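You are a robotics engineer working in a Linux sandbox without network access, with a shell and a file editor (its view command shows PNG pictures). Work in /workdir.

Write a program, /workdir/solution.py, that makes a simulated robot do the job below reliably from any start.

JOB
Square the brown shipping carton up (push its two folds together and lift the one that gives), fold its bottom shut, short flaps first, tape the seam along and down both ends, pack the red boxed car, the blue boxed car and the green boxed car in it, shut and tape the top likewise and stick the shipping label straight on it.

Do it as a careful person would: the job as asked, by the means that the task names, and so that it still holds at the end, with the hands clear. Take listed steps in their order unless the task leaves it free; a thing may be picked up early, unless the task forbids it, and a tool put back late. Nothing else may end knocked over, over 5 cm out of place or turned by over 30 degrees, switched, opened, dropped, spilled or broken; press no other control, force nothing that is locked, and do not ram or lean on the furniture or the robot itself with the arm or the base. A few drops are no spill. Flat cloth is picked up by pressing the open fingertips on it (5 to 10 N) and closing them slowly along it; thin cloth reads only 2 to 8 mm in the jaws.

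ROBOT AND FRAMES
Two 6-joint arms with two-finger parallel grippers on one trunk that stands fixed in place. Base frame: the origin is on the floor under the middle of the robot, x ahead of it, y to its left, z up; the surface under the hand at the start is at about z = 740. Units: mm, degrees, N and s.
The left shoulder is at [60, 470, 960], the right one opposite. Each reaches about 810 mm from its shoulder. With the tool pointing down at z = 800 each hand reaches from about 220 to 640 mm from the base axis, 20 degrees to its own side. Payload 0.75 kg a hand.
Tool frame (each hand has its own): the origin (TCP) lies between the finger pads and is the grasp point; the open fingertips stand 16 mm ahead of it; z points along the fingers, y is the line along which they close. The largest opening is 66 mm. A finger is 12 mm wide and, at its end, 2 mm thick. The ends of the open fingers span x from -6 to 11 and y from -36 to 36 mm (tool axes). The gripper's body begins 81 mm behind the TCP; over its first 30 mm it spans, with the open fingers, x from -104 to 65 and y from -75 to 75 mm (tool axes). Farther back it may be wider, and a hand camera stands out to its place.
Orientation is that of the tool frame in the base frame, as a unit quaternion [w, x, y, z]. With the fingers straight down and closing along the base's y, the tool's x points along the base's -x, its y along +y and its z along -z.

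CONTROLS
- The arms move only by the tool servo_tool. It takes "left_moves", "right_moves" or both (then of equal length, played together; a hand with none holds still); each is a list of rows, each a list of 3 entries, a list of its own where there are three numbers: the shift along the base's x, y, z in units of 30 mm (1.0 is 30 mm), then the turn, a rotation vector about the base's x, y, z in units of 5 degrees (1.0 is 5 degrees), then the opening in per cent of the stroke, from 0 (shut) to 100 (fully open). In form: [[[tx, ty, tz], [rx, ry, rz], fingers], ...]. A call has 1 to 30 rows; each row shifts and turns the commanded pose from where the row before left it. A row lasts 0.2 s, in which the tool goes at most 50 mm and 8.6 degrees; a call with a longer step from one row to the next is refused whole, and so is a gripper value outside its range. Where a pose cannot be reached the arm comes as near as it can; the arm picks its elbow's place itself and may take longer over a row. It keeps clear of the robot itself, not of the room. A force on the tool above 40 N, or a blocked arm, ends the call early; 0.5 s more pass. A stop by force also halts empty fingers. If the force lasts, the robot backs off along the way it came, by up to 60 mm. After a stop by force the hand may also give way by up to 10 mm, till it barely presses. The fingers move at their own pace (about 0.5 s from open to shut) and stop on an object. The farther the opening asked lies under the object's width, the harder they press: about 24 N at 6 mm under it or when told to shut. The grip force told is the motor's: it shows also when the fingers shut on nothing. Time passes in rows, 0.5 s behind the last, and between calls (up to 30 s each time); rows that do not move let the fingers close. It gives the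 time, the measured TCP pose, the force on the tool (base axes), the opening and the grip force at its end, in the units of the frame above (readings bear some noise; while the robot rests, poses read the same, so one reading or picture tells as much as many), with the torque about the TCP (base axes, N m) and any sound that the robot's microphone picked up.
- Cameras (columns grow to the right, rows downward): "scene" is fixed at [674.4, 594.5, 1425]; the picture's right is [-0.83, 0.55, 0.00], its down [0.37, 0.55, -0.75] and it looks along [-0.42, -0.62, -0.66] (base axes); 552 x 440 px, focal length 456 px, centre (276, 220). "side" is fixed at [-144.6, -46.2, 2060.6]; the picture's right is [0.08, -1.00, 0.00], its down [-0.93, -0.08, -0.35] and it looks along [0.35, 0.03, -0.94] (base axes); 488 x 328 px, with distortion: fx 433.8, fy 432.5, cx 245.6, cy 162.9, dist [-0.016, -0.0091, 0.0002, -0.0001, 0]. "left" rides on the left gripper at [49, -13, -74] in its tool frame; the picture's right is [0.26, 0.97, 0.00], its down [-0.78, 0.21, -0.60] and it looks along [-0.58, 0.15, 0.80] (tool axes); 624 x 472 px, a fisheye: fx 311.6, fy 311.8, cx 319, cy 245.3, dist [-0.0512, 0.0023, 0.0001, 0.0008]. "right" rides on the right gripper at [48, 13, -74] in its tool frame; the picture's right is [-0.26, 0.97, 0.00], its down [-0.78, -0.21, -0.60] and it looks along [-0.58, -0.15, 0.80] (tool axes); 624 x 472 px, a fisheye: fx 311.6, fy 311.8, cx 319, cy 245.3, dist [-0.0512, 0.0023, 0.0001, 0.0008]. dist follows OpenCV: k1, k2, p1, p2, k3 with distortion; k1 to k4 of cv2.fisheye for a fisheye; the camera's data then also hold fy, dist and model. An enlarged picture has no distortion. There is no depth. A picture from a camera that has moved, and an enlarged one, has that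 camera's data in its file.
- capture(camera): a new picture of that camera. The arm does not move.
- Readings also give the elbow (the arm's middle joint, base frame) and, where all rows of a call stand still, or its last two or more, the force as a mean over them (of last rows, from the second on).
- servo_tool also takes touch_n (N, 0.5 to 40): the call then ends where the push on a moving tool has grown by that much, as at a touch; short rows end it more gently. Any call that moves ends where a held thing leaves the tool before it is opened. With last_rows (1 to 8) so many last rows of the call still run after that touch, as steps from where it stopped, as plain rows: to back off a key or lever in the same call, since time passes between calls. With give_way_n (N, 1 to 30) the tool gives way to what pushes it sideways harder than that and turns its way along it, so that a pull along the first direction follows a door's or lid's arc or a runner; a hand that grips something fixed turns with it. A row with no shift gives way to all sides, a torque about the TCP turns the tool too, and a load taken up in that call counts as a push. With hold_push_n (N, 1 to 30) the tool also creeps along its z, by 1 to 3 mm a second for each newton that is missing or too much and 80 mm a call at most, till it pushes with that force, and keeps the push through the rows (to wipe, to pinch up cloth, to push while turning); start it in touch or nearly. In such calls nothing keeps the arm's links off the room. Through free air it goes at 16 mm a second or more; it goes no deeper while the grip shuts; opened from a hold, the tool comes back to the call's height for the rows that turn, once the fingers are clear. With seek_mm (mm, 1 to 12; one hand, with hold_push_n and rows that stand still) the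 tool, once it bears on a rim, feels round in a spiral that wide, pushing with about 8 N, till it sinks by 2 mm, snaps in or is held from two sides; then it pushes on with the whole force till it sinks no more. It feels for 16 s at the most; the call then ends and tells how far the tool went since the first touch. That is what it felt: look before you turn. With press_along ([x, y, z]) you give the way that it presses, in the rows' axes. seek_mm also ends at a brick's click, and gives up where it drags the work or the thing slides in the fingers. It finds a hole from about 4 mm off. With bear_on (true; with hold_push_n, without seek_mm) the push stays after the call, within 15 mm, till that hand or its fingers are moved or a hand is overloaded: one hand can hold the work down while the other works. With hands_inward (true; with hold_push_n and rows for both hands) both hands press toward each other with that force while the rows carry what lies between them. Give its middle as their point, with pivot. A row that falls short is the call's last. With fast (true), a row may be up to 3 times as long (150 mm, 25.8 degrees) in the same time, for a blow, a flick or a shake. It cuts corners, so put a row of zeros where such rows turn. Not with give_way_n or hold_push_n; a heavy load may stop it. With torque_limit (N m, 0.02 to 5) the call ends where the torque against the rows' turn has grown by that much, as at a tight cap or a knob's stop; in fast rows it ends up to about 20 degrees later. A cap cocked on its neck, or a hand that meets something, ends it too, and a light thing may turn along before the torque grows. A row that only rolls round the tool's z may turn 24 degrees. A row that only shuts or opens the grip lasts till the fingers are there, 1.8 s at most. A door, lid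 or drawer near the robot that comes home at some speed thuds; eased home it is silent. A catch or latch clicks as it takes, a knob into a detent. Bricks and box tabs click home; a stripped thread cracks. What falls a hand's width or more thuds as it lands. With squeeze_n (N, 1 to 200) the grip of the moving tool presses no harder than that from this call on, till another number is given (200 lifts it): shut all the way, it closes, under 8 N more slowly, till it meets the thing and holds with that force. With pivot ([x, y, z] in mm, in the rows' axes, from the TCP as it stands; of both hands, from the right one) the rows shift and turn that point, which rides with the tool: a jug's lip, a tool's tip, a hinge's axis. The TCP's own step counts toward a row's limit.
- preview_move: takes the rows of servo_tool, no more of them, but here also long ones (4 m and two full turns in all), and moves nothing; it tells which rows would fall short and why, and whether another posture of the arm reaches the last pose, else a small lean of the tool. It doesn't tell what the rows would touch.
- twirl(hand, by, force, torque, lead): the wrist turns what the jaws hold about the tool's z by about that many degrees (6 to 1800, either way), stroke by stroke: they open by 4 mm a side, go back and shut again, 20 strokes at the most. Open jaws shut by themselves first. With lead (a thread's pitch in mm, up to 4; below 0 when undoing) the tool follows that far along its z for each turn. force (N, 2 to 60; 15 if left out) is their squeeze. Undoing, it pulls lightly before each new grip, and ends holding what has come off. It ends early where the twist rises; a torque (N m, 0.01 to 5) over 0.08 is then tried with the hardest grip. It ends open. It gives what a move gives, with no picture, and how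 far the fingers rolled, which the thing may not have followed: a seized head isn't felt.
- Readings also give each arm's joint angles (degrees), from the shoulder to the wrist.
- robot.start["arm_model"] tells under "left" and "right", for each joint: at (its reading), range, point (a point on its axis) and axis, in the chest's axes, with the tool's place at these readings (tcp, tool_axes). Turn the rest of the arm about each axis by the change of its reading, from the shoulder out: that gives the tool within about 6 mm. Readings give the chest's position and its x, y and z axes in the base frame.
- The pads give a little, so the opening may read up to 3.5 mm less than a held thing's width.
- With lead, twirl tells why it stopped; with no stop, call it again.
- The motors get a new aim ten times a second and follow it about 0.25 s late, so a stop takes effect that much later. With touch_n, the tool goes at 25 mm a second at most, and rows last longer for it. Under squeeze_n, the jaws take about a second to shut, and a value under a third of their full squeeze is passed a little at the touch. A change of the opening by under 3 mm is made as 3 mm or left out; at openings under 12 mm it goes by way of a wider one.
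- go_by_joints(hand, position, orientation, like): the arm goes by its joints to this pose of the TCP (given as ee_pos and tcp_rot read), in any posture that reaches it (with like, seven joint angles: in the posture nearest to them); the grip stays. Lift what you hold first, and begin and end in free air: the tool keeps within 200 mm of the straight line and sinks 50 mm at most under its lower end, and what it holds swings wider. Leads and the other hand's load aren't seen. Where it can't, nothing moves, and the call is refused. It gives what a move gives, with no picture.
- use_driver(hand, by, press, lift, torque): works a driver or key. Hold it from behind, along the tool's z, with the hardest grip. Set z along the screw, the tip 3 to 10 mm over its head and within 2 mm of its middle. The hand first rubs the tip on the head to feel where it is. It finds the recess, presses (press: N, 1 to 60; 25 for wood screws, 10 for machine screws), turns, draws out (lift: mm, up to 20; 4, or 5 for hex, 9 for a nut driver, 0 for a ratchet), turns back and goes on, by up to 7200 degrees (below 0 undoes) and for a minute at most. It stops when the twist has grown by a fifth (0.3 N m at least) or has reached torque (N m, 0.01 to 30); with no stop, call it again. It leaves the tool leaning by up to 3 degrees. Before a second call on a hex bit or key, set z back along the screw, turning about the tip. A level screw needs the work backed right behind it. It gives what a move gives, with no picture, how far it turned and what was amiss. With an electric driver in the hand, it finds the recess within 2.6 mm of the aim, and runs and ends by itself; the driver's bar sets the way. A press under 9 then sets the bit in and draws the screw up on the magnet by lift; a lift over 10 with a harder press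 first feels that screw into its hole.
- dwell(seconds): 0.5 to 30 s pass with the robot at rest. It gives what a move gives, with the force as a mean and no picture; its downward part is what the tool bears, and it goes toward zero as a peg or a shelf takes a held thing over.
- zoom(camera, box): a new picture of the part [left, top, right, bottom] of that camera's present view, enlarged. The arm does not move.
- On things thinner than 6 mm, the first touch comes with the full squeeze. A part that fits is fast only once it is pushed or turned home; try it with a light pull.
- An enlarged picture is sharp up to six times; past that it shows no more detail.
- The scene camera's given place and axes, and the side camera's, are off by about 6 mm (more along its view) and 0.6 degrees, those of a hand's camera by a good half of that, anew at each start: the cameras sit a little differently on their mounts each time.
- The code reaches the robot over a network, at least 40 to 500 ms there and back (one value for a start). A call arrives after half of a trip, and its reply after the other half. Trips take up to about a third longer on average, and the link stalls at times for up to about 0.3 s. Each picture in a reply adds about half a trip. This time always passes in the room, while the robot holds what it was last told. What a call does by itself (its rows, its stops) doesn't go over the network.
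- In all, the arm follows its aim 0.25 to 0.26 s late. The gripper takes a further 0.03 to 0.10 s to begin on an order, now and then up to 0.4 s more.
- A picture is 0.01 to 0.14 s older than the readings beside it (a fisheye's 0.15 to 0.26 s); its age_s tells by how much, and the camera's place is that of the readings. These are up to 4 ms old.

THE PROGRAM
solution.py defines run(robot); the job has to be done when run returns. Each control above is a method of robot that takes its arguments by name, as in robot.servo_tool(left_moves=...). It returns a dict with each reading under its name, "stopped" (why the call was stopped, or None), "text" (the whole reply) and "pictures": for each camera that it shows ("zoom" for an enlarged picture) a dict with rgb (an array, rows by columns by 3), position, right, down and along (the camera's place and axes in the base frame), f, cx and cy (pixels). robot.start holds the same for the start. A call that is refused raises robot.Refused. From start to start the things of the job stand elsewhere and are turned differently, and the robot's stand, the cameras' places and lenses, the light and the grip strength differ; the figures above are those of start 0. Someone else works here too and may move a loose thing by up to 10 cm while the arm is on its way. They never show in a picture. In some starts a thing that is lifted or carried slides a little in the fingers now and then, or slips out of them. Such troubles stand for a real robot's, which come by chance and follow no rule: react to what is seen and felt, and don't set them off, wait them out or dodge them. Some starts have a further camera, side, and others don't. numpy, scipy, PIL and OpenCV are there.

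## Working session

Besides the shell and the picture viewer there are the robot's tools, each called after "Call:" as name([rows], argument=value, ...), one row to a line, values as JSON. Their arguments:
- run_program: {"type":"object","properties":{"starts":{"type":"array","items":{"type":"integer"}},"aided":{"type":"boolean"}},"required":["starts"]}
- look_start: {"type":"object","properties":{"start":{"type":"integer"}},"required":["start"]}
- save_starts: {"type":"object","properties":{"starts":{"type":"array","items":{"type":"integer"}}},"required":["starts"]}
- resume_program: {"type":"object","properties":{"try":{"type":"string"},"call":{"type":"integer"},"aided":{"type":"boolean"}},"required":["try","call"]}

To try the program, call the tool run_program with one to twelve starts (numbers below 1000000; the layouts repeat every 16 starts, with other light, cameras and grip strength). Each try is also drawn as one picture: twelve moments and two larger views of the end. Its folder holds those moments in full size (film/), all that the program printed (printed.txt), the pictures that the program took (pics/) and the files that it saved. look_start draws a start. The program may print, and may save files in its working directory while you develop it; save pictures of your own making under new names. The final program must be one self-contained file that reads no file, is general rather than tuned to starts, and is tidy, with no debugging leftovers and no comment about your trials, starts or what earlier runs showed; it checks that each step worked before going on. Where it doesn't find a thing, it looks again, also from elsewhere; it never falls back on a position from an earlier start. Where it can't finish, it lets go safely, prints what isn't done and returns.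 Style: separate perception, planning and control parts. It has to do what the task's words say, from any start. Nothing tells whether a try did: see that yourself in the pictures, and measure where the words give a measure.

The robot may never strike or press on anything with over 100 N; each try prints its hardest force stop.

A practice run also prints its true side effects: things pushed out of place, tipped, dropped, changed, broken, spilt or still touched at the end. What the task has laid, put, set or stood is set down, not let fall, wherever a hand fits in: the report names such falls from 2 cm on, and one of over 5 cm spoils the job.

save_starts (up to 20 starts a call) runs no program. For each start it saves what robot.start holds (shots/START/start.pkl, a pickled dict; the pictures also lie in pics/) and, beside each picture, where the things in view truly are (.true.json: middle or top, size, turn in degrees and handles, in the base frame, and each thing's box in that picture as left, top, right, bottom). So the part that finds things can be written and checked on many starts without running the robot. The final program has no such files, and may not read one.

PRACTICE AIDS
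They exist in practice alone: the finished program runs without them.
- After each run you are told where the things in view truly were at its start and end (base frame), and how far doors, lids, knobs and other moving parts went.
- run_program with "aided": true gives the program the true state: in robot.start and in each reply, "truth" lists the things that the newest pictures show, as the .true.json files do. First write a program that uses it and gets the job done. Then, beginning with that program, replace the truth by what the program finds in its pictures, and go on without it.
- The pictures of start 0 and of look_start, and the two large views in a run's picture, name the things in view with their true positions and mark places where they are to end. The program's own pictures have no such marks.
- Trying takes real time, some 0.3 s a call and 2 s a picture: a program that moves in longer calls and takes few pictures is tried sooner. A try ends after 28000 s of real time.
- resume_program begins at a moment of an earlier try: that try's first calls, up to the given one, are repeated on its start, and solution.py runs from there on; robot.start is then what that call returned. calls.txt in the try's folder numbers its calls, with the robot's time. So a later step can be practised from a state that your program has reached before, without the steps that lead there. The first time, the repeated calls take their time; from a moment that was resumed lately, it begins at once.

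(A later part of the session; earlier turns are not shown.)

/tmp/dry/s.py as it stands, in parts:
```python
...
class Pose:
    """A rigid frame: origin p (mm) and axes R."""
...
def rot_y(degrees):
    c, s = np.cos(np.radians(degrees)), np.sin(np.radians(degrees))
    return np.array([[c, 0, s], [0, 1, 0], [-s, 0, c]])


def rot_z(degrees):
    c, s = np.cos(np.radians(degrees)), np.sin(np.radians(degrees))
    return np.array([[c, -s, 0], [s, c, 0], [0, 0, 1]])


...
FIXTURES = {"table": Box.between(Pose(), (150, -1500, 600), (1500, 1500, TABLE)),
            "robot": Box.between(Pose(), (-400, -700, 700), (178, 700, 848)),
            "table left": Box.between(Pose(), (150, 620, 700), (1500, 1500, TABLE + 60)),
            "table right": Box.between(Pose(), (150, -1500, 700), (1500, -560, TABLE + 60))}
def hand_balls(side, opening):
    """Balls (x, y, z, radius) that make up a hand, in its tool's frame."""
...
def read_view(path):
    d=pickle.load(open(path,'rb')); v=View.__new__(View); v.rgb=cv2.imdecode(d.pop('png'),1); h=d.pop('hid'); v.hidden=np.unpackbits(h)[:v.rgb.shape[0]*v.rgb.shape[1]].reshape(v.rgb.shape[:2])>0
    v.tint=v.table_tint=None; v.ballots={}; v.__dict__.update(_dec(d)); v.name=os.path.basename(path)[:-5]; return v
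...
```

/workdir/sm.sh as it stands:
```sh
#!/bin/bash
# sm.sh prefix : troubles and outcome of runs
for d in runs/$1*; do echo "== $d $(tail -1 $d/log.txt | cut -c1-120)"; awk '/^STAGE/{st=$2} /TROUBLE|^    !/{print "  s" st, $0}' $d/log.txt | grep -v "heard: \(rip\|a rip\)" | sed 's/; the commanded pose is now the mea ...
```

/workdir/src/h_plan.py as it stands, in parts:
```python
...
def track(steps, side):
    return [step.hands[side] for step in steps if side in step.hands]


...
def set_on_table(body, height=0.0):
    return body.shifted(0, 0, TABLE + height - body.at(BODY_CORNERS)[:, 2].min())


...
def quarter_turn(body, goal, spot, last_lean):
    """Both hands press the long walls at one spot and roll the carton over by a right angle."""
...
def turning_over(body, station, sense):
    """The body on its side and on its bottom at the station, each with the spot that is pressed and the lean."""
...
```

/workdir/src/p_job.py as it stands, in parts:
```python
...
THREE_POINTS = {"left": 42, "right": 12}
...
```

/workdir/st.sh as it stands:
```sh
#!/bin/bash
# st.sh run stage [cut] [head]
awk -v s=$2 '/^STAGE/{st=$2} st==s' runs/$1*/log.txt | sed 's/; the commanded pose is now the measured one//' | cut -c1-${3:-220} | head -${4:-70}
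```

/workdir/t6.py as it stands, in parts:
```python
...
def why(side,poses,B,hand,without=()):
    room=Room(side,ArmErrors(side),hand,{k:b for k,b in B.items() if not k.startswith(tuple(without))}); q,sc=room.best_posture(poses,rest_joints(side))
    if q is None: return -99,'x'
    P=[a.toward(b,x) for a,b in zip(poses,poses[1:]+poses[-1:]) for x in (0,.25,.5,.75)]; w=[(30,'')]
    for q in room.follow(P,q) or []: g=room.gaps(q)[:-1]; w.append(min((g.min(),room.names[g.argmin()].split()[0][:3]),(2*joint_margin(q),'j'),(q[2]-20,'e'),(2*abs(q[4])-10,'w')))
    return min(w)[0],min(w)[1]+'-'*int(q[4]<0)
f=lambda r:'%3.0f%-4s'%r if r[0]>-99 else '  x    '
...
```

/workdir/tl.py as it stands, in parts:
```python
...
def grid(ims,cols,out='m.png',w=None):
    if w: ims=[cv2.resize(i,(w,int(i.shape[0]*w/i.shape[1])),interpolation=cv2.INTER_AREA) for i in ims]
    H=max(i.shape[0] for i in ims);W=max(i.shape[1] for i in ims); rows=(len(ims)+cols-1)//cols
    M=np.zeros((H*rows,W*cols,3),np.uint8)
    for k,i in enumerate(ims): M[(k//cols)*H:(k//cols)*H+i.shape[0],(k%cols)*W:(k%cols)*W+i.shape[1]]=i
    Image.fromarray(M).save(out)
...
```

Call:
run_program(starts=[38,39,40,41,42,43], aided=true)

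```text
start 38: the program ran to its end; ended at 1658 s after 847 calls; force stops 0; side effects: none; picture: runs/112_start38/film.png
truly, at the start (base frame, mm): brown shipping carton middle [340.0, 126.0, 742.0], turned -71.0 degrees; red boxed car middle [327.0, 379.0, 761.0], turned 77.0 degrees; brown shipping carton inside top [296.0, 111.0, 816.0], turned -71.0 degrees; blue boxed car middle [433.0, 349.0, 761.0], turned -83.0 degrees; green boxed car middle [528.0, 276.0, 761.0], turned 80.0 degrees; shipping label middle [568.0, -198.0, 815.0], turned -95.0 degrees; brown shipping carton back bottom flap middle [302.0, -40.0, 751.0], turned to 0.0 degrees (shut 90.0, open 0.0); brown shipping carton right bottom flap middle [315.0, -65.0, 744.0], turned to -0.0 degrees (shut 90.0, open 0.0); brown shipping carton back wall middle [387.0, -11.0, 751.0], turned to 178.0 degrees (shut 90.0, open 0.0); brown shipping carton left top flap middle [413.0, 180.0, 749.0], turned to 0.0 degrees (shut 90.0, open 0.0); brown shipping carton right wall middle [396.0, -37.0, 744.0], turned to 2.0 degrees (shut 90.0, open 0.0); brown shipping carton front bottom flap middle [255.0, 97.0, 742.0], turned to 0.0 degrees (shut 90.0, open 0.0); brown shipping carton left bottom flap middle [250.0, 124.0, 749.0], turned to 0.0 degrees (shut 90.0, open 0.0); brown shipping carton front top flap middle [425.0, 155.0, 742.0], turned to 0.0 degrees (shut 90.0, open 0.0); brown shipping carton left wall middle [331.0, 152.0, 749.0], turned to 2.0 degrees (shut 90.0, open 0.0); brown shipping carton back top flap middle [472.0, 18.0, 751.0], turned to 0.0 degrees (shut 90.0, open 0.0)
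truly, at the end (base frame, mm): brown shipping carton middle [261.0, 17.0, 795.0], turned 124.0 degrees; red boxed car middle [288.0, 118.0, 769.0], turned -150.0 degrees; brown shipping carton inside top [322.0, 59.0, 748.0], turned 124.0 degrees; blue boxed car middle [365.0, 9.0, 769.0], turned 42.0 degrees; green boxed car middle [325.0, 63.0, 765.0], turned -146.0 degrees; shipping label middle [293.0, 39.0, 850.0], turned 34.0 degrees; guide pillar middle [355.0, -545.0, 775.0], turned -90.0 degrees; red tape gun middle [388.0, -269.0, 769.0], turned -94.0 degrees; guide pillar middle [355.0, -605.0, 775.0], turned -90.0 degrees; cavity insert middle [435.0, -550.0, 753.0], turned 86.0 degrees; cavity insert middle [435.0, -625.0, 753.0], turned -90.0 degrees; brown shipping carton right top flap middle [286.0, 113.0, 844.0], turned to 89.8 degrees (shut 90.0, open 0.0); cavity insert middle [510.0, -550.0, 753.0], turned -87.0 degrees; brown shipping carton right wall middle [265.0, 144.0, 795.0], turned to 89.9 degrees (shut 90.0, open 0.0); brown shipping carton back top flap middle [353.0, 80.0, 848.0], turned to 90.1 degrees (shut 90.0, open 0.0); clamp bar middle [330.0, -705.0, 746.0], turned -3.0 degrees
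truly, parts that move: brown shipping carton back bottom flap turns from 90 (shut) to 0 (open) degrees: 0 at the start, -2.1 to 90.4 on the way, 90 at the end; brown shipping carton right bottom flap turns from 90 (shut) to 0 (open) degrees: -0 at the start, -11.8 to 133.6 on the way, 89.7 at the end; brown shipping carton back wall turns from 90 (shut) to 0 (open) degrees: 178 at the start, 45 to 178 on the way, 90.1 at the end; brown shipping carton left top flap turns from 90 (shut) to 0 (open) degrees: 0 at the start, 0 to 133.6 on the way, 89.8 at the end; brown shipping carton right wall turns from 90 (shut) to 0 (open) degrees: 2 at the start, 2 to 135 on the way, 89.9 at the end; brown shipping carton front bottom flap turns from 90 (shut) to 0 (open) degrees: 0 at the start, 0 to 90.3 on the way, 90 at the end; brown shipping carton left bottom flap turns from 90 (shut) to 0 (open) degrees: 0 at the start, -11.4 to 134.5 on the way, 89.7 at the end; brown shipping carton front top flap turns from 90 (shut) to 0 (open) degrees: 0 at the start, -43.8 to 90.3 on the way, 90.1 at the end

start 39: the program ran to its end; ended at 1596 s after 799 calls; force stops 0; side effects: none; picture: runs/112_start39/film.png
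truly, at the start (base frame, mm): brown shipping carton middle [497.0, 52.0, 742.0], turned -98.0 degrees; red boxed car middle [245.0, 134.0, 761.0], turned -101.0 degrees; brown shipping carton inside top [451.0, 59.0, 816.0], turned -98.0 degrees; blue boxed car middle [378.0, 246.0, 761.0], turned -83.0 degrees; green boxed car middle [567.0, 296.0, 761.0], turned 70.0 degrees; shipping label middle [592.0, -358.0, 815.0], turned -96.0 degrees; brown shipping carton back bottom flap middle [387.0, -78.0, 751.0], turned to 0.0 degrees (shut 90.0, open 0.0); brown shipping carton left bottom flap middle [416.0, 92.0, 748.0], turned to 0.0 degrees (shut 90.0, open 0.0); brown shipping carton back wall middle [476.0, -91.0, 751.0], turned to 178.0 degrees (shut 90.0, open 0.0); brown shipping carton front bottom flap middle [408.0, 65.0, 742.0], turned to 0.0 degrees (shut 90.0, open 0.0); brown shipping carton left wall middle [501.0, 79.0, 748.0], turned to 2.0 degrees (shut 90.0, open 0.0); brown shipping carton back top flap middle [566.0, -104.0, 751.0], turned to 0.0 degrees (shut 90.0, open 0.0); brown shipping carton left top flap middle [587.0, 67.0, 748.0], turned to 0.0 degrees (shut 90.0, open 0.0); brown shipping carton front top flap middle [587.0, 39.0, 742.0], turned to 0.0 degrees (shut 90.0, open 0.0); red tape gun middle [315.0, -392.0, 769.0], turned -68.0 degrees; label feeder middle [618.0, -361.0, 777.0], turned -96.0 degrees
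truly, at the end (base frame, mm): brown shipping carton middle [331.0, -120.0, 795.0], turned 150.0 degrees; red boxed car middle [312.0, -20.0, 769.0], turned -126.0 degrees; brown shipping carton inside top [369.0, -56.0, 748.0], turned 150.0 degrees; blue boxed car middle [431.0, -89.0, 769.0], turned 62.0 degrees; green boxed car middle [370.0, -54.0, 765.0], turned -120.0 degrees; shipping label middle [351.0, -81.0, 850.0], turned 61.0 degrees; brown shipping carton left top flap middle [425.0, -89.0, 844.0], turned to 89.9 degrees (shut 90.0, open 0.0); brown shipping carton front top flap middle [350.0, -88.0, 848.0], turned to 90.2 degrees (shut 90.0, open 0.0); brown shipping carton back top flap middle [388.0, -24.0, 848.0], turned to 90.1 degrees (shut 90.0, open 0.0); brown shipping carton left wall middle [457.0, -108.0, 795.0], turned to 89.9 degrees (shut 90.0, open 0.0); brown shipping carton right top flap middle [313.0, -23.0, 844.0], turned to 89.9 degrees (shut 90.0, open 0.0); brown shipping carton back wall middle [407.0, 8.0, 795.0], turned to 90.1 degrees (shut 90.0, open 0.0); brown shipping carton left bottom flap middle [425.0, -89.0, 745.0], turned to 89.7 degrees (shut 90.0, open 0.0); brown shipping carton front bottom flap middle [350.0, -88.0, 742.0], turned to 90.0 degrees (shut 90.0, open 0.0); brown shipping carton back bottom flap middle [388.0, -24.0, 742.0], turned to 90.0 degrees (shut 90.0, open 0.0); brown shipping carton right wall middle [281.0, -4.0, 795.0], turned to 89.9 degrees (shut 90.0, open 0.0)
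truly, parts that move: brown shipping carton back bottom flap turns from 90 (shut) to 0 (open) degrees: 0 at the start, -1 to 90.3 on the way, 90 at the end; brown shipping carton left bottom flap turns from 90 (shut) to 0 (open) degrees: 0 at the start, -12.6 to 134.4 on the way, 89.7 at the end; brown shipping carton back wall turns from 90 (shut) to 0 (open) degrees: 178 at the start, 45 to 178 on the way, 90.1 at the end; brown shipping carton front bottom flap turns from 90 (shut) to 0 (open) degrees: 0 at the start, 0 to 90.3 on the way, 90 at the end; brown shipping carton left wall turns from 90 (shut) to 0 (open) degrees: 2 at the start, 2 to 135 on the way, 89.9 at the end; brown shipping carton back top flap turns from 90 (shut) to 0 (open) degrees: 0 at the start, -45 to 90.3 on the way, 90.1 at the end; brown shipping carton left top flap turns from 90 (shut) to 0 (open) degrees: 0 at the start, 0 to 134.4 on the way, 89.9 at the end; brown shipping carton front top flap turns from 90 (shut) to 0 (open) degrees: 0 at the start, -45.6 to 90.3 on the way, 90.2 at the end

start 40: the program ran to its end; ended at 1716 s after 792 calls; force stops 0; side effects: none; picture: runs/112_start40/film.png
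truly, at the start (base frame, mm): brown shipping carton middle [378.0, 77.0, 742.0], turned -94.0 degrees; red boxed car middle [311.0, 351.0, 761.0], turned -67.0 degrees; brown shipping carton inside top [331.0, 80.0, 816.0], turned -94.0 degrees; blue boxed car middle [420.0, 283.0, 761.0], turned 87.0 degrees; green boxed car middle [566.0, 316.0, 761.0], turned 82.0 degrees; shipping label middle [557.0, -245.0, 815.0], turned -60.0 degrees; brown shipping carton back wall middle [369.0, -67.0, 751.0], turned to 178.0 degrees (shut 90.0, open 0.0); brown shipping carton back bottom flap middle [279.0, -62.0, 751.0], turned to 0.0 degrees (shut 90.0, open 0.0); brown shipping carton back top flap middle [459.0, -73.0, 751.0], turned to 0.0 degrees (shut 90.0, open 0.0); brown shipping carton left wall middle [380.0, 105.0, 748.0], turned to 2.0 degrees (shut 90.0, open 0.0); brown shipping carton front bottom flap middle [288.0, 83.0, 742.0], turned to 0.0 degrees (shut 90.0, open 0.0); brown shipping carton left bottom flap middle [294.0, 110.0, 748.0], turned to 0.0 degrees (shut 90.0, open 0.0); brown shipping carton front top flap middle [468.0, 71.0, 742.0], turned to 0.0 degrees (shut 90.0, open 0.0); brown shipping carton left top flap middle [466.0, 99.0, 748.0], turned to 0.0 degrees (shut 90.0, open 0.0); label feeder middle [580.0, -232.0, 777.0], turned -60.0 degrees; red tape gun middle [354.0, -334.0, 769.0], turned -70.0 degrees
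truly, at the end (base frame, mm): brown shipping carton middle [317.0, -72.0, 795.0], turned 151.0 degrees; red boxed car middle [412.0, -35.0, 769.0], turned -119.0 degrees; brown shipping carton inside top [353.0, -6.0, 748.0], turned 151.0 degrees; blue boxed car middle [289.0, 22.0, 769.0], turned 66.0 degrees; green boxed car middle [350.0, -9.0, 765.0], turned 62.0 degrees; shipping label middle [336.0, -31.0, 850.0], turned 62.0 degrees; red tape gun middle [355.0, -336.0, 769.0], turned -70.0 degrees; guide pillar middle [355.0, -595.0, 775.0], turned -90.0 degrees; guide pillar middle [355.0, -655.0, 775.0], turned -90.0 degrees; cavity insert middle [435.0, -600.0, 753.0], turned 86.0 degrees; cavity insert middle [510.0, -600.0, 753.0], turned -87.0 degrees; cavity insert middle [435.0, -675.0, 753.0], turned -90.0 degrees; cavity insert middle [510.0, -675.0, 753.0], turned 94.0 degrees; label feeder middle [580.0, -232.0, 777.0], turned -60.0 degrees; clamp bar middle [330.0, -755.0, 746.0], turned -3.0 degrees; brown shipping carton front top flap middle [335.0, -39.0, 848.0], turned to 90.1 degrees (shut 90.0, open 0.0)
truly, parts that move: brown shipping carton back wall turns from 90 (shut) to 0 (open) degrees: 178 at the start, 45 to 178 on the way, 90 at the end; brown shipping carton back bottom flap turns from 90 (shut) to 0 (open) degrees: 0 at the start, -1.5 to 90.4 on the way, 90 at the end; brown shipping carton back top flap turns from 90 (shut) to 0 (open) degrees: 0 at the start, -46.6 to 90.3 on the way, 90.1 at the end; brown shipping carton left wall turns from 90 (shut) to 0 (open) degrees: 2 at the start, 2 to 135 on the way, 90 at the end; brown shipping carton front bottom flap turns from 90 (shut) to 0 (open) degrees: 0 at the start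, -0.8 to 90.3 on the way, 90 at the end; brown shipping carton left bottom flap turns from 90 (shut) to 0 (open) degrees: 0 at the start, -11.3 to 134 on the way, 89.7 at the end; brown shipping carton front top flap turns from 90 (shut) to 0 (open) degrees: 0 at the start, -44.6 to 90.3 on the way, 90.1 at the end; brown shipping carton left top flap turns from 90 (shut) to 0 (open) degrees: 0 at the start, 0 to 134.3 on the way, 89.8 at the end

start 41: the program ran to its end; ended at 1090 s after 487 calls; force stops 0; side effects: ship blue is still touched; picture: runs/112_start41/film.png
truly, at the start (base frame, mm): brown shipping carton middle [379.0, 103.0, 742.0], turned -64.0 degrees; red boxed car middle [347.0, 313.0, 761.0], turned -91.0 degrees; brown shipping carton inside top [337.0, 82.0, 816.0], turned -64.0 degrees; blue boxed car middle [464.0, 335.0, 761.0], turned 89.0 degrees; green boxed car middle [599.0, 337.0, 761.0], turned -129.0 degrees; shipping label middle [571.0, -284.0, 815.0], turned -86.0 degrees; brown shipping carton front bottom flap middle [298.0, 63.0, 742.0], turned to 0.0 degrees (shut 90.0, open 0.0); brown shipping carton left bottom flap middle [289.0, 90.0, 749.0], turned to 0.0 degrees (shut 90.0, open 0.0); brown shipping carton back bottom flap middle [362.0, -67.0, 751.0], turned to 0.0 degrees (shut 90.0, open 0.0); brown shipping carton left wall middle [367.0, 128.0, 749.0], turned to 2.0 degrees (shut 90.0, open 0.0); brown shipping carton back wall middle [443.0, -27.0, 751.0], turned to 178.0 degrees (shut 90.0, open 0.0); brown shipping carton left top flap middle [444.0, 166.0, 749.0], turned to 0.0 degrees (shut 90.0, open 0.0); brown shipping carton front top flap middle [460.0, 143.0,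 742.0], turned to 0.0 degrees (shut 90.0, open 0.0); brown shipping carton back top flap middle [524.0, 13.0, 751.0], turned to 0.0 degrees (shut 90.0, open 0.0); red tape gun middle [404.0, -301.0, 769.0], turned -81.0 degrees
truly, at the end (base frame, mm): brown shipping carton middle [366.0, -92.0, 795.0], turned 169.0 degrees; red boxed car middle [443.0, -32.0, 769.0], turned -106.0 degrees; brown shipping carton inside top [380.0, -19.0, 748.0], turned 169.0 degrees; blue boxed car middle [342.0, 6.0, 895.0], turned 81.0 degrees; green boxed car middle [599.0, 337.0, 761.0], turned -129.0 degrees; shipping label middle [571.0, -284.0, 815.0], turned -86.0 degrees; brown shipping carton right top flap middle [280.0, 0.0, 881.0], turned to 0.0 degrees (shut 90.0, open 0.0); brown shipping carton front top flap middle [364.0, -104.0, 883.0], turned to -20.1 degrees (shut 90.0, open 0.0); brown shipping carton back top flap middle [395.0, 67.0, 883.0], turned to -20.7 degrees (shut 90.0, open 0.0); brown shipping carton right wall middle [280.0, 0.0, 795.0], turned to 89.5 degrees (shut 90.0, open 0.0); brown shipping carton left top flap middle [480.0, -38.0, 881.0], turned to 0.4 degrees (shut 90.0, open 0.0); brown shipping carton back wall middle [393.0, 54.0, 795.0], turned to 90.5 degrees (shut 90.0, open 0.0); brown shipping carton right bottom flap middle [316.0, -7.0, 745.0], turned to 89.7 degrees (shut 90.0, open 0.0); brown shipping carton front bottom flap middle [373.0, -56.0, 742.0], turned to 90.1 degrees (shut 90.0, open 0.0); brown shipping carton left wall middle [480.0, -38.0, 795.0], turned to 89.5 degrees (shut 90.0, open 0.0); brown shipping carton back bottom flap middle [386.0, 18.0, 742.0], turned to 90.0 degrees (shut 90.0, open 0.0)
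truly, parts that move: brown shipping carton front bottom flap turns from 90 (shut) to 0 (open) degrees: 0 at the start, 0 to 90.3 on the way, 90.1 at the end; brown shipping carton left bottom flap turns from 90 (shut) to 0 (open) degrees: 0 at the start, -10.5 to 134.3 on the way, 89.7 at the end; brown shipping carton back bottom flap turns from 90 (shut) to 0 (open) degrees: 0 at the start, -1 to 90.3 on the way, 90 at the end; brown shipping carton left wall turns from 90 (shut) to 0 (open) degrees: 2 at the start, 2 to 135 on the way, 89.5 at the end; brown shipping carton back wall turns from 90 (shut) to 0 (open) degrees: 178 at the start, 45 to 178 on the way, 90.5 at the end; brown shipping carton left top flap turns from 90 (shut) to 0 (open) degrees: 0 at the start, 0 to 0.4 on the way, 0.4 at the end; brown shipping carton front top flap turns from 90 (shut) to 0 (open) degrees: 0 at the start, -44.6 to 3.2 on the way, -20.1 at the end; brown shipping carton back top flap turns from 90 (shut) to 0 (open) degrees: 0 at the start, -45.9 to 2.5 on the way, -20.7 at the end

start 42: the program ran to its end; ended at 1648 s after 759 calls; force stops 0; side effects: none; picture: runs/112_start42/film.png
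truly, at the start (base frame, mm): brown shipping carton middle [382.0, 57.0, 742.0], turned -90.0 degrees; red boxed car middle [361.0, 307.0, 761.0], turned 109.0 degrees; brown shipping carton inside top [335.0, 57.0, 816.0], turned -90.0 degrees; blue boxed car middle [472.0, 301.0, 761.0], turned -92.0 degrees; green boxed car middle [662.0, 250.0, 761.0], turned -142.0 degrees; shipping label middle [531.0, -282.0, 815.0], turned -99.0 degrees; brown shipping carton back wall middle [381.0, -88.0, 751.0], turned to 178.0 degrees (shut 90.0, open 0.0); brown shipping carton back bottom flap middle [291.0, -87.0, 751.0], turned to 0.0 degrees (shut 90.0, open 0.0); brown shipping carton back top flap middle [471.0, -88.0, 751.0], turned to 0.0 degrees (shut 90.0, open 0.0); brown shipping carton front bottom flap middle [292.0, 57.0, 742.0], turned to 0.0 degrees (shut 90.0, open 0.0); brown shipping carton left wall middle [382.0, 85.0, 748.0], turned to 2.0 degrees (shut 90.0, open 0.0); brown shipping carton left bottom flap middle [296.0, 85.0, 748.0], turned to 0.0 degrees (shut 90.0, open 0.0); brown shipping carton front top flap middle [472.0, 57.0, 742.0], turned to 0.0 degrees (shut 90.0, open 0.0); brown shipping carton left top flap middle [468.0, 84.0, 748.0], turned to 0.0 degrees (shut 90.0, open 0.0); label feeder middle [557.0, -286.0, 777.0], turned -99.0 degrees; red tape gun middle [358.0, -366.0, 769.0], turned -70.0 degrees
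truly, at the end (base frame, mm): brown shipping carton middle [342.0, -117.0, 795.0], turned 151.0 degrees; red boxed car middle [319.0, -17.0, 769.0], turned -124.0 degrees; brown shipping carton inside top [378.0, -52.0, 748.0], turned 151.0 degrees; blue boxed car middle [438.0, -81.0, 769.0], turned 68.0 degrees; green boxed car middle [379.0, -50.0, 765.0], turned -119.0 degrees; shipping label middle [361.0, -79.0, 850.0], turned 63.0 degrees; brown shipping carton left top flap middle [435.0, -83.0, 844.0], turned to 89.8 degrees (shut 90.0, open 0.0); brown shipping carton front top flap middle [360.0, -85.0, 848.0], turned to 90.1 degrees (shut 90.0, open 0.0); brown shipping carton back top flap middle [396.0, -19.0, 848.0], turned to 90.1 degrees (shut 90.0, open 0.0); brown shipping carton left wall middle [467.0, -101.0, 795.0], turned to 89.9 degrees (shut 90.0, open 0.0); brown shipping carton right top flap middle [321.0, -21.0, 844.0], turned to 89.8 degrees (shut 90.0, open 0.0); brown shipping carton back wall middle [414.0, 13.0, 795.0], turned to 90.1 degrees (shut 90.0, open 0.0); brown shipping carton left bottom flap middle [435.0, -83.0, 745.0], turned to 89.7 degrees (shut 90.0, open 0.0); brown shipping carton front bottom flap middle [360.0, -85.0, 742.0], turned to 90.0 degrees (shut 90.0, open 0.0); brown shipping carton back bottom flap middle [396.0, -19.0, 742.0], turned to 90.0 degrees (shut 90.0, open 0.0); brown shipping carton right wall middle [289.0, -3.0, 795.0], turned to 89.9 degrees (shut 90.0, open 0.0)
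truly, parts that move: brown shipping carton back wall turns from 90 (shut) to 0 (open) degrees: 178 at the start, 45 to 178 on the way, 90.1 at the end; brown shipping carton back bottom flap turns from 90 (shut) to 0 (open) degrees: 0 at the start, -2 to 90.3 on the way, 90 at the end; brown shipping carton back top flap turns from 90 (shut) to 0 (open) degrees: 0 at the start, -44.3 to 90.3 on the way, 90.1 at the end; brown shipping carton front bottom flap turns from 90 (shut) to 0 (open) degrees: 0 at the start, 0 to 90.3 on the way, 90 at the end; brown shipping carton left wall turns from 90 (shut) to 0 (open) degrees: 2 at the start, 2 to 135 on the way, 89.9 at the end; brown shipping carton left bottom flap turns from 90 (shut) to 0 (open) degrees: 0 at the start, -11.7 to 134.7 on the way, 89.7 at the end; brown shipping carton front top flap turns from 90 (shut) to 0 (open) degrees: 0 at the start, -43.9 to 90.3 on the way, 90.1 at the end; brown shipping carton left top flap turns from 90 (shut) to 0 (open) degrees: 0 at the start, -0.1 to 134.2 on the way, 89.8 at the end

start 43: the program ran to its end; ended at 779 s after 365 calls; force stops 0; side effects: none; picture: runs/112_start43/film.png
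truly, at the start (base frame, mm): brown shipping carton middle [458.0, 53.0, 742.0], turned -96.0 degrees; red boxed car middle [325.0, 276.0, 761.0], turned -80.0 degrees; brown shipping carton inside top [411.0, 57.0, 816.0], turned -96.0 degrees; blue boxed car middle [458.0, 332.0, 761.0], turned 110.0 degrees; green boxed car middle [686.0, 193.0, 761.0], turned -168.0 degrees; shipping label middle [596.0, -418.0, 815.0], turned -126.0 degrees; brown shipping carton back bottom flap middle [354.0, -83.0, 751.0], turned to 0.0 degrees (shut 90.0, open 0.0); brown shipping carton right bottom flap middle [355.0, -110.0, 744.0], turned to -0.0 degrees (shut 90.0, open 0.0); brown shipping carton back wall middle [444.0, -92.0, 751.0], turned to 178.0 degrees (shut 90.0, open 0.0); brown shipping carton right wall middle [441.0, -119.0, 744.0], turned to 2.0 degrees (shut 90.0, open 0.0); brown shipping carton front bottom flap middle [368.0, 62.0, 742.0], turned to 0.0 degrees (shut 90.0, open 0.0); brown shipping carton left bottom flap middle [375.0, 89.0, 748.0], turned to 0.0 degrees (shut 90.0, open 0.0); brown shipping carton left wall middle [461.0, 80.0, 748.0], turned to 2.0 degrees (shut 90.0, open 0.0); brown shipping carton back top flap middle [533.0, -100.0, 751.0], turned to 0.0 degrees (shut 90.0, open 0.0); brown shipping carton right top flap middle [527.0, -128.0, 744.0], turned to -0.0 degrees (shut 90.0, open 0.0); brown shipping carton front top flap middle [548.0, 44.0, 742.0], turned to 0.0 degrees (shut 90.0, open 0.0)
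truly, at the end (base frame, mm): brown shipping carton middle [310.0, -119.0, 866.0], turned -31.0 degrees; red boxed car middle [325.0, 276.0, 761.0], turned -80.0 degrees; brown shipping carton inside top [348.0, -55.0, 914.0], turned -31.0 degrees; blue boxed car middle [458.0, 332.0, 761.0], turned 110.0 degrees; green boxed car middle [686.0, 193.0, 761.0], turned -168.0 degrees; shipping label middle [596.0, -418.0, 815.0], turned -126.0 degrees; brown shipping carton left bottom flap middle [293.0, -22.0, 916.0], turned to 90.0 degrees (shut 90.0, open 0.0); brown shipping carton right bottom flap middle [405.0, -88.0, 916.0], turned to 90.0 degrees (shut 90.0, open 0.0); brown shipping carton front bottom flap middle [329.0, -87.0, 920.0], turned to 90.1 degrees (shut 90.0, open 0.0); brown shipping carton left wall middle [261.0, -3.0, 866.0], turned to 89.6 degrees (shut 90.0, open 0.0); brown shipping carton right wall middle [436.0, -107.0, 866.0], turned to 89.6 degrees (shut 90.0, open 0.0); brown shipping carton back bottom flap middle [368.0, -23.0, 919.0], turned to 90.3 degrees (shut 90.0, open 0.0); brown shipping carton back wall middle [387.0, 9.0, 866.0], turned to 90.4 degrees (shut 90.0, open 0.0); brown shipping carton left top flap middle [261.0, -3.0, 780.0], turned to -0.0 degrees (shut 90.0, open 0.0); brown shipping carton right top flap middle [436.0, -107.0, 780.0], turned to 0.0 degrees (shut 90.0, open 0.0); brown shipping carton front top flap middle [310.0, -118.0, 776.0], turned to 0.2 degrees (shut 90.0, open 0.0)
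truly, parts that move: brown shipping carton back bottom flap turns from 90 (shut) to 0 (open) degrees: 0 at the start, -1.5 to 90.4 on the way, 90.3 at the end; brown shipping carton right bottom flap turns from 90 (shut) to 0 (open) degrees: -0 at the start, -11.8 to 134 on the way, 90 at the end; brown shipping carton back wall turns from 90 (shut) to 0 (open) degrees: 178 at the start, 45 to 178 on the way, 90.4 at the end; brown shipping carton right wall turns from 90 (shut) to 0 (open) degrees: 2 at the start, 2 to 135 on the way, 89.6 at the end; brown shipping carton front bottom flap turns from 90 (shut) to 0 (open) degrees: 0 at the start, 0 to 90.3 on the way, 90.1 at the end; brown shipping carton left bottom flap turns from 90 (shut) to 0 (open) degrees: 0 at the start, -11.7 to 134.2 on the way, 90 at the end; brown shipping carton left wall turns from 90 (shut) to 0 (open) degrees: 2 at the start, 2 to 135 on the way, 89.6 at the end; brown shipping carton back top flap turns from 90 (shut) to 0 (open) degrees: 0 at the start, -2 to 3.6 on the way, 1.9 at the end
```

```bash
cd /workdir; ./sm.sh 112 | cut -c1-190 | head -50; grep -hE "heard (True|False)|vote taped|grip right 0 2" runs/112*/log.txt | awk '{printf "%s ", ($1=="heard")?"\n"$2:$NF}'
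```

```text
== runs/112_start38 END call 847 clock 1657.6 cpu 202
  s2   TROUBLE 108 a hand strayed from its way @ run:2972 square_up:2242 push_folds:2328 perf:2881 perform:1694
  s5     ! 340 servo_tool  ['heard: snap']
  s8     ! 491 servo_tool stopped in row 5 (left hand): the held thing left the tool []
  s8   TROUBLE 491 stopped in row 5 (left hand): the held thing left the tool @ pack:2609 pack_car:2654 take_car:2624 lift:2182 perf:2881 perform:1692
  s12     ! 728 servo_tool  ['heard: snap']
== runs/112_start39 GAVE UP Trouble('the left arm cannot reach [ 397. -100.  917.]')
  s5     ! 330 servo_tool  ['heard: snap']
  s12     ! 721 servo_tool  ['heard: snap']
  s13   TROUBLE 799 the left arm cannot reach [ 397. -100.  917.] @ perf:2881 perform:1688 move:1662 play:1672 row:1609 order:1583
== runs/112_start40 END call 792 clock 1715.6 cpu 233
  s2   TROUBLE 122 a hand strayed from its way @ run:2972 square_up:2242 push_folds:2328 perf:2881 perform:1694
  s5     ! 351 servo_tool  ['heard: snap']
  s12     ! 690 servo_tool  ['heard: snap']
== runs/112_start41 GAVE UP Trouble('the left arm finds no way')
  s5     ! 343 servo_tool  ['heard: snap']
  s8   TROUBLE 485 the blue car slips in the fingers @ run:2972 pack:2609 pack_car:2654 stow_car:2670 check_hold:2664
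  s8   TROUBLE 487 the left arm finds no way @ pack:2611 let_go:2200 set_down:2187 begin:1750 go:1770
== runs/112_start42 GAVE UP Trouble('the left arm cannot reach [ 396. -100.  917.]')
  s5     ! 315 servo_tool  ['heard: snap']
  s12     ! 679 servo_tool  ['heard: snap']
  s13   TROUBLE 759 the left arm cannot reach [ 396. -100.  917.] @ perf:2881 perform:1688 move:1662 play:1672 row:1609 order:1583
== runs/112_start43 GAVE UP Trouble('the right arm finds no way')
  s5     ! 317 servo_tool  ['heard: snap']
  s6   TROUBLE 335 the right arm finds no way @ achieve:2103 roll:2586 at_carton:2142 begin:1750 go:1770
  s6   TROUBLE 346 the right arm finds no way @ achieve:2103 roll:2586 at_carton:2142 begin:1750 go:1770
  s6   TROUBLE 357 the right arm finds no way @ achieve:2103 roll:2586 at_carton:2142 begin:1750 go:1770
  s6   TROUBLE 365 the right arm finds no way @  run:2972 turn_over:2599 achieve:2110
23.9N 23.9N 24.5N 24.0N 
True 0.96 0.95 0.95 24.4N 23.6N 23.9N 24.2N 
True 0.63 0.95 0.95 23.9N 33.3N 32.6N 32.6N 32.7N 
True 0.76 0.95 0.95 32.9N 32.9N 32.7N 32.8N 
True 0.71 0.95 0.95 20.1N 20.1N 20.3N 20.2N 
True 0.82 0.95 0.95 20.2N 20.0N 20.2N 
True 0.81 0.95 0.95 20.0N 32.9N 32.9N 33.1N 33.4N 
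True 0.70 0.95 0.95 28.0N 27.7N 27.9N 28.4N 
True 0.60 0.95 0.95 27.8N 28.0N 27.5N 27.5N 
True 0.54 0.95 0.95 25.4N 25.9N 25.7N 26.1N 
True 0.72 0.95 0.95 
```

```bash
cd /workdir && grep "grip right 0" runs/111_start33/log.txt | head -1; ./st.sh 112_start43 6 | cut -c1-200 | head -24; ./st.sh 112_start41 8 | cut -c1-200 | tail -22; sed -n 50,160p src/f_space.py
```

```text
   grip right 0 2.7 21.7N
STAGE 6 turning the carton over call 332 clock 695.6 cpu 89
  chose turn_over [(385,-15,740)-8 1] -10
  rated turn_over [(385,-15,740)-8 1] 80 15 -10 18 18
  tight turn_over right -10 2 robot step0.0 (62,31,152,1,-91,-92)
  TROUBLE 335 the right arm finds no way @ achieve:2103 roll:2586 at_carton:2142 begin:1750 go:1770
  carton 0341l,0343r (354,-52,813)149 d (-4,-3,0) (0,2,0,3) skew1 a0.75 | bbf=90.3 btf=1.9 fbf=90.1 lbf=90 lw=89.6 rbf=90 err(-2,-1) -0
  tight turn_over right -13 -1 robot step0.0 (62,31,152,2,-91,-92)
  TROUBLE 346 the right arm finds no way @ achieve:2103 roll:2586 at_carton:2142 begin:1750 go:1770
  carton 0352l,0354r (353,-51,813)150 d (0,1,0) (0,4,0,3) skew0 a0.75 | bbf=90.3 btf=1.9 fbf=90.1 lbf=90 lw=89.6 rbf=90 err(-2,0) 0
  tight turn_over right -13 -1 robot step0.0 (62,31,152,1,-91,-92)
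  TROUBLE 357 the right arm finds no way @ achieve:2103 roll:2586 at_carton:2142 begin:1750 go:1770
  carton 0363l,0365r (352,-51,813)149 d (-1,0,0) (0,4,0,3) skew0 a0.73 | bbf=90.3 btf=1.9 fbf=90.1 lbf=90 lw=89.6 rbf=90 err(-3,0) -0
  TROUBLE 365 the right arm finds no way @ _run_code:88 <module>:74 run:2972 turn_over:2599 achieve:2110
GAVE UP Trouble('the right arm finds no way')
STAGE 8 packing the blue car call 466 clock 1049.0 cpu 129
  chose best_place (381,-15,848)-8 11
  fit find blue 0469l (457,344,762)89 d [ 2.1 -1.9 -0.2] a0.53 err(-2,0,0) -1 tilt0
  fit stayed blue 0473l (457,347,762)90 d [0.  2.5 0.7] a0.85 err(-2,2,0) 0 tilt0
   do reach_for 2169 #474 (0,0,0)
   do reach_for 2171 #475 (0,0,-1)
   grip left 34 50.0 33.2N
   do lift 2182 #477 (2,-1,2)
  fit in_hand blue 0478l (455,349,858)90 d [ 3.2 -0.6  1.5] a0.74 err(-1,4,-1) 1 tilt0
  fit carton_stayed card 0483r (381,-9,848)-9 d [-0.1  5.9 -0.5] a0.81 
   do stow_car 2668 #484 (-1,0,0)
  fit in_hand blue 0485l (322,10,847)80 d [15.  -4.5 -2.9] a0.56 err(3,16,1) -2 tilt32
  TROUBLE 485 the blue car slips in the fingers @ run:2972 pack:2609 pack_car:2654 stow_car:2670 check_hold:2664
  TROUBLE 487 the left arm finds no way @ pack:2611 let_go:2200 set_down:2187 begin:1750 go:1770
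GAVE UP Trouble('the left arm finds no way')


class Room:
    """What one arm has to keep clear of: blocks, and the balls of the other arm."""

    def __init__(self, side, errors, hand, boxes, balls=None):
        self.side, self.errors, self.hand, self.balls = side, errors, hand, balls
        self.boxes, self.names = boxes, list(boxes)
        self.axes = np.array([box.frame.R for box in boxes.values()])
        self.middles = np.array([box.frame.p for box in boxes.values()])[:, None]
        self.halves = np.array([box.half for box in boxes.values()])[:, None]

    def block_gaps(self, balls):
        beyond = np.abs((balls[:, :3] - self.middles) @ self.axes) - self.halves
        outside = np.sqrt((np.maximum(beyond, 0) ** 2).sum(-1)) + np.minimum(beyond.max(-1), 0)
        return (outside - balls[:, 3]).min(1)

    def gaps(self, joints):
        """The least distance to each block and, last, to the other arm."""
        own, other = arm_balls(self.side, joints, self.errors, self.hand), np.inf
        if self.balls is not None:
            other = (cdist(own[:, :3], self.balls[:, :3]) - own[:, 3:] - self.balls[:, 3]).min()
        return np.append(self.block_gaps(own), other)

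    def follow(self, poses, joints):
        """The postures along a row of tool poses; None where a joint's end or the straight wrist is met."""
        postures = []
        for pose in poses:
            following = self.errors.joints(pose, joints)
            if (following is None or joint_margin(following) < 3 or following[2] < 22 or abs(following[4]) < WRIST_BENT
                    or np.abs(following - joints).max() > 45):
                return None
            postures.append(following)
            joints = following
        return postures

    def best_posture(self, poses, present):
        """The posture at the first of these poses from which the arm follows them best, and the room it then has."""
        poses = [a.toward(b, share) for a, b in zip(poses, poses[1:] + poses[-1:])
                 for share in np.arange(0, 1, 1 / np.ceil(max(np.divide(a.gap(b), (40, 15))) + 1e-6))]
        best = (None, -np.inf)
        for first in self.errors.solutions(poses[0]):
            postures = self.follow(poses, first)
            if postures:
                score = min(min(self.gaps(q).min(), 2 * joint_margin(q), q[2] - 20, 2 * abs(q[4]) - 10, 30)
                            for q in postures)
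                score -= np.abs(first - present).sum() / 200 + 10 * (first[4] < 0)
                best = max(best, (first, score), key=lambda pair: pair[1])
        return best

    def route(self, start, goal, margin=28.0):
        """Postures that lead from start to goal, as far from all things as margin or the two ends; else None."""
        ends = [(q, self.gaps(q)) for q in (start, goal)]
        reach = vec(9, 9, 7, 4, 4.5, 2.5)

        def free(q):
            needed = np.min([np.maximum(gaps - 1.5, -8) + 0.2 * max(0, np.linalg.norm((q - end) * reach) - 25)
                             for end, gaps in ends], axis=0)
            return q[2] > 21 and (self.gaps(q) >= np.minimum(margin, needed)).all()

        def joined(a, b):
            count = int(np.linalg.norm((b - a) * reach) / 20) + 2
            shares = np.linspace(0, 1, count)[1:]
            return all(free(a + share * (b - a)) for share in np.append(shares[count // 2::4], shares))

        return [goal] if joined(start, goal) else self.shortened(self.searched(start, goal, joined, reach), joined)

    def exits(self, joints):
        """Postures straight above and behind the tool."""
        tool = self.errors.tool(joints)
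        found = [self.errors.joints(tool.shifted(way * mm), joints)
                 for mm in (60, 130) for way in (EZ, -tool.z, unit(EZ - tool.z))]
        return [q for q in found if q is not None and joint_margin(q) > 2 and q[4] * joints[4] > 0]

    def searched(self, start, goal, joined, reach):
        """Grow a tree of postures from either end till they meet."""
        trees = [[[end]] + [[end, q] for q in self.exits(end) if joined(end, q)] for end in (start, goal)]
        for out, home in product(*trees):
            if joined(out[-1], home[-1]):
                return out + home[::-1]
        chance = np.random.default_rng(1)
        low = np.maximum(np.minimum(start, goal) - vec(35, 45, 45, 60, 50, 50), JOINT_LOW + vec(3, 3, 22, 3, 3, 3))
        high = np.minimum(np.maximum(start, goal) + vec(20, 15, 30, 60, 50, 50), JOINT_HIGH - vec(3, 3, 20, 3, 3, 3))

        def nearest(tree, q):
            return tree[int(np.linalg.norm((np.array([branch[-1] for branch in tree]) - q) * reach, axis=1).argmin())]

        for attempt in range(1500):
            grown, other = trees[attempt % 2], trees[1 - attempt % 2]
            toward = chance.uniform(low, high)
            branch = nearest(grown, toward)
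            step = toward - branch[-1]
            q = branch[-1] + step * min(1, chance.uniform(40, 260) / np.linalg.norm(step * reach))
            if joined(branch[-1], q):
                grown.append(branch + [q])
                meeting = nearest(other, q)
                if joined(q, meeting[-1]):
                    return (grown[-1] + meeting[::-1])[::-1 if attempt % 2 else 1]
        return None

    @staticmethod
    def shortened(path, joined):
        if path is None:
            return None
        at, kept = 0, []
        while at < len(path) - 1:
            at = next((k for k in range(len(path) - 1, at + 1, -1) if joined(path[at], path[k])), at + 1)
            kept.append(path[at])
        return kept
```

```bash
cd /workdir && grep -hE "turn_over" runs/112*/log.txt runs/107*/log.txt| grep -E "chose|rated|tight" | cut -c1-100 | head -24; grep -n "BODY_TO_RIM =" src/*.py; cat > /tmp/r4.py <<'E'
from t6 import *
B=dict(FIXTURES)
for x,y,yaw in ((345,-35,-24),(350,-55,-30),(345,-52,-33),(335,-70,-34)):
    rim=Pose((x,y,920),rot_z(yaw)); body=set_on_table(Pose(rim.p, rim.R @ rot_y(180)))
    for sense in (1,-1):
      o=f'{x} {y} {yaw} {sense:2d}'
      for st in ((385,-15,-8),(385,-45,-20),(405,-45,-20)):
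        (lying,*first),(upright,*second)=turning_over(body,Pose((st[0],st[1],740),rot_z(st[2])),sense)
        for a,b,p in ((body,lying,first),(lying,upright,second)):
            S=quarter_turn(a,b,*p); o+=' '+''.join(f(why(s,track(S,s),B,hand_balls(s,g))) for s,g in THREE_POINTS.items())
        o+='|'
      print(o)
E
python3 /tmp/r4.py
```

```text
  chose turn_over [(385,-15,740)-8 -1] 5
  chose turn_over [(385,-15,740)-8 -1] 9
  chose turn_over [(385,-15,740)-8 -1] 6
  chose turn_over [(385,-15,740)-8 -1] 6
  chose turn_over [(385,-15,740)-8 -1] 7
  chose turn_over [(385,-15,740)-8 1] -10
  rated turn_over [(385,-15,740)-8 1] 80 15 -10 18 18
  tight turn_over right -10 2 robot step0.0 (62,31,152,1,-91,-92)
  tight turn_over right -13 -1 robot step0.0 (62,31,152,2,-91,-92)
  tight turn_over right -13 -1 robot step0.0 (62,31,152,1,-91,-92)
  chose turn_over [(385,15,740)6 -1] 18
  chose turn_over [(405,-15,740)6 -1] 20
  chose turn_over [(385,-15,740)6 -1] 20
  chose turn_over [(405,15,740)-8 -1] 20
  chose turn_over [(405,-45,740)-8 -1] 18
src/d_shape.py:187:BODY_TO_RIM = Pose((0, 0, 53.3))
345 -35 -24  1  30-     4rob-  30-    30-   |  30-     4rob-  19j-   19rob-|  24j-    4rob-  12j-   28rob-|
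345 -35 -24 -1  27j    30-     30     30-   |  27j    30-     24j    21rob-|  27j    30-     17j    30-   |
350 -55 -30  1  29j-   -3rob-  30-    30-   |  29j-   -3rob-  19j-   19rob-|  24j-   -3rob-  12j-   28rob-|
350 -55 -30 -1   9j    30-     30     30-   |   9j    30-     24j    21rob-|   9j    30-     17j    30-   |
345 -52 -33  1  24j-  -15rob-  30-    30-   |  24j-  -15rob-  19j-   19rob-|  24j-  -15rob-  12j-   28rob-|
345 -52 -33 -1   x     18j     30     30-   |   x     18rob-  24j    21rob-|   x     18rob-  17j    30-   |
335 -70 -34  1  26j-  -28rob-  30-    30-   |  26j-  -28rob-  19j-   19rob-|  24j-  -28rob-  12j-   28rob-|
335 -70 -34 -1   x      9rob   30     30-   |   x      9rob-  24j    21rob-|   x      9rob-  17j    30-   |
```

```bash
cd /workdir && grep -hE "fit in_hand (red|blue|green)" runs/112*/log.txt runs/107*/log.txt | awk '{$1="";$2="";$4="";$5="";print}' | sed 's/\[ */[/; s/ d / /' | cut -c1-64 | paste - - | column -t -s$'\t' | cut -c1-130 | head -40; python3 - <<'E'
from tl import *
grid([read_view('runs/112_start41/v0478left.view').rgb,read_view('runs/112_start41/v0485left.view').rgb],2)
E
```

```text
bash: column: command not found
```

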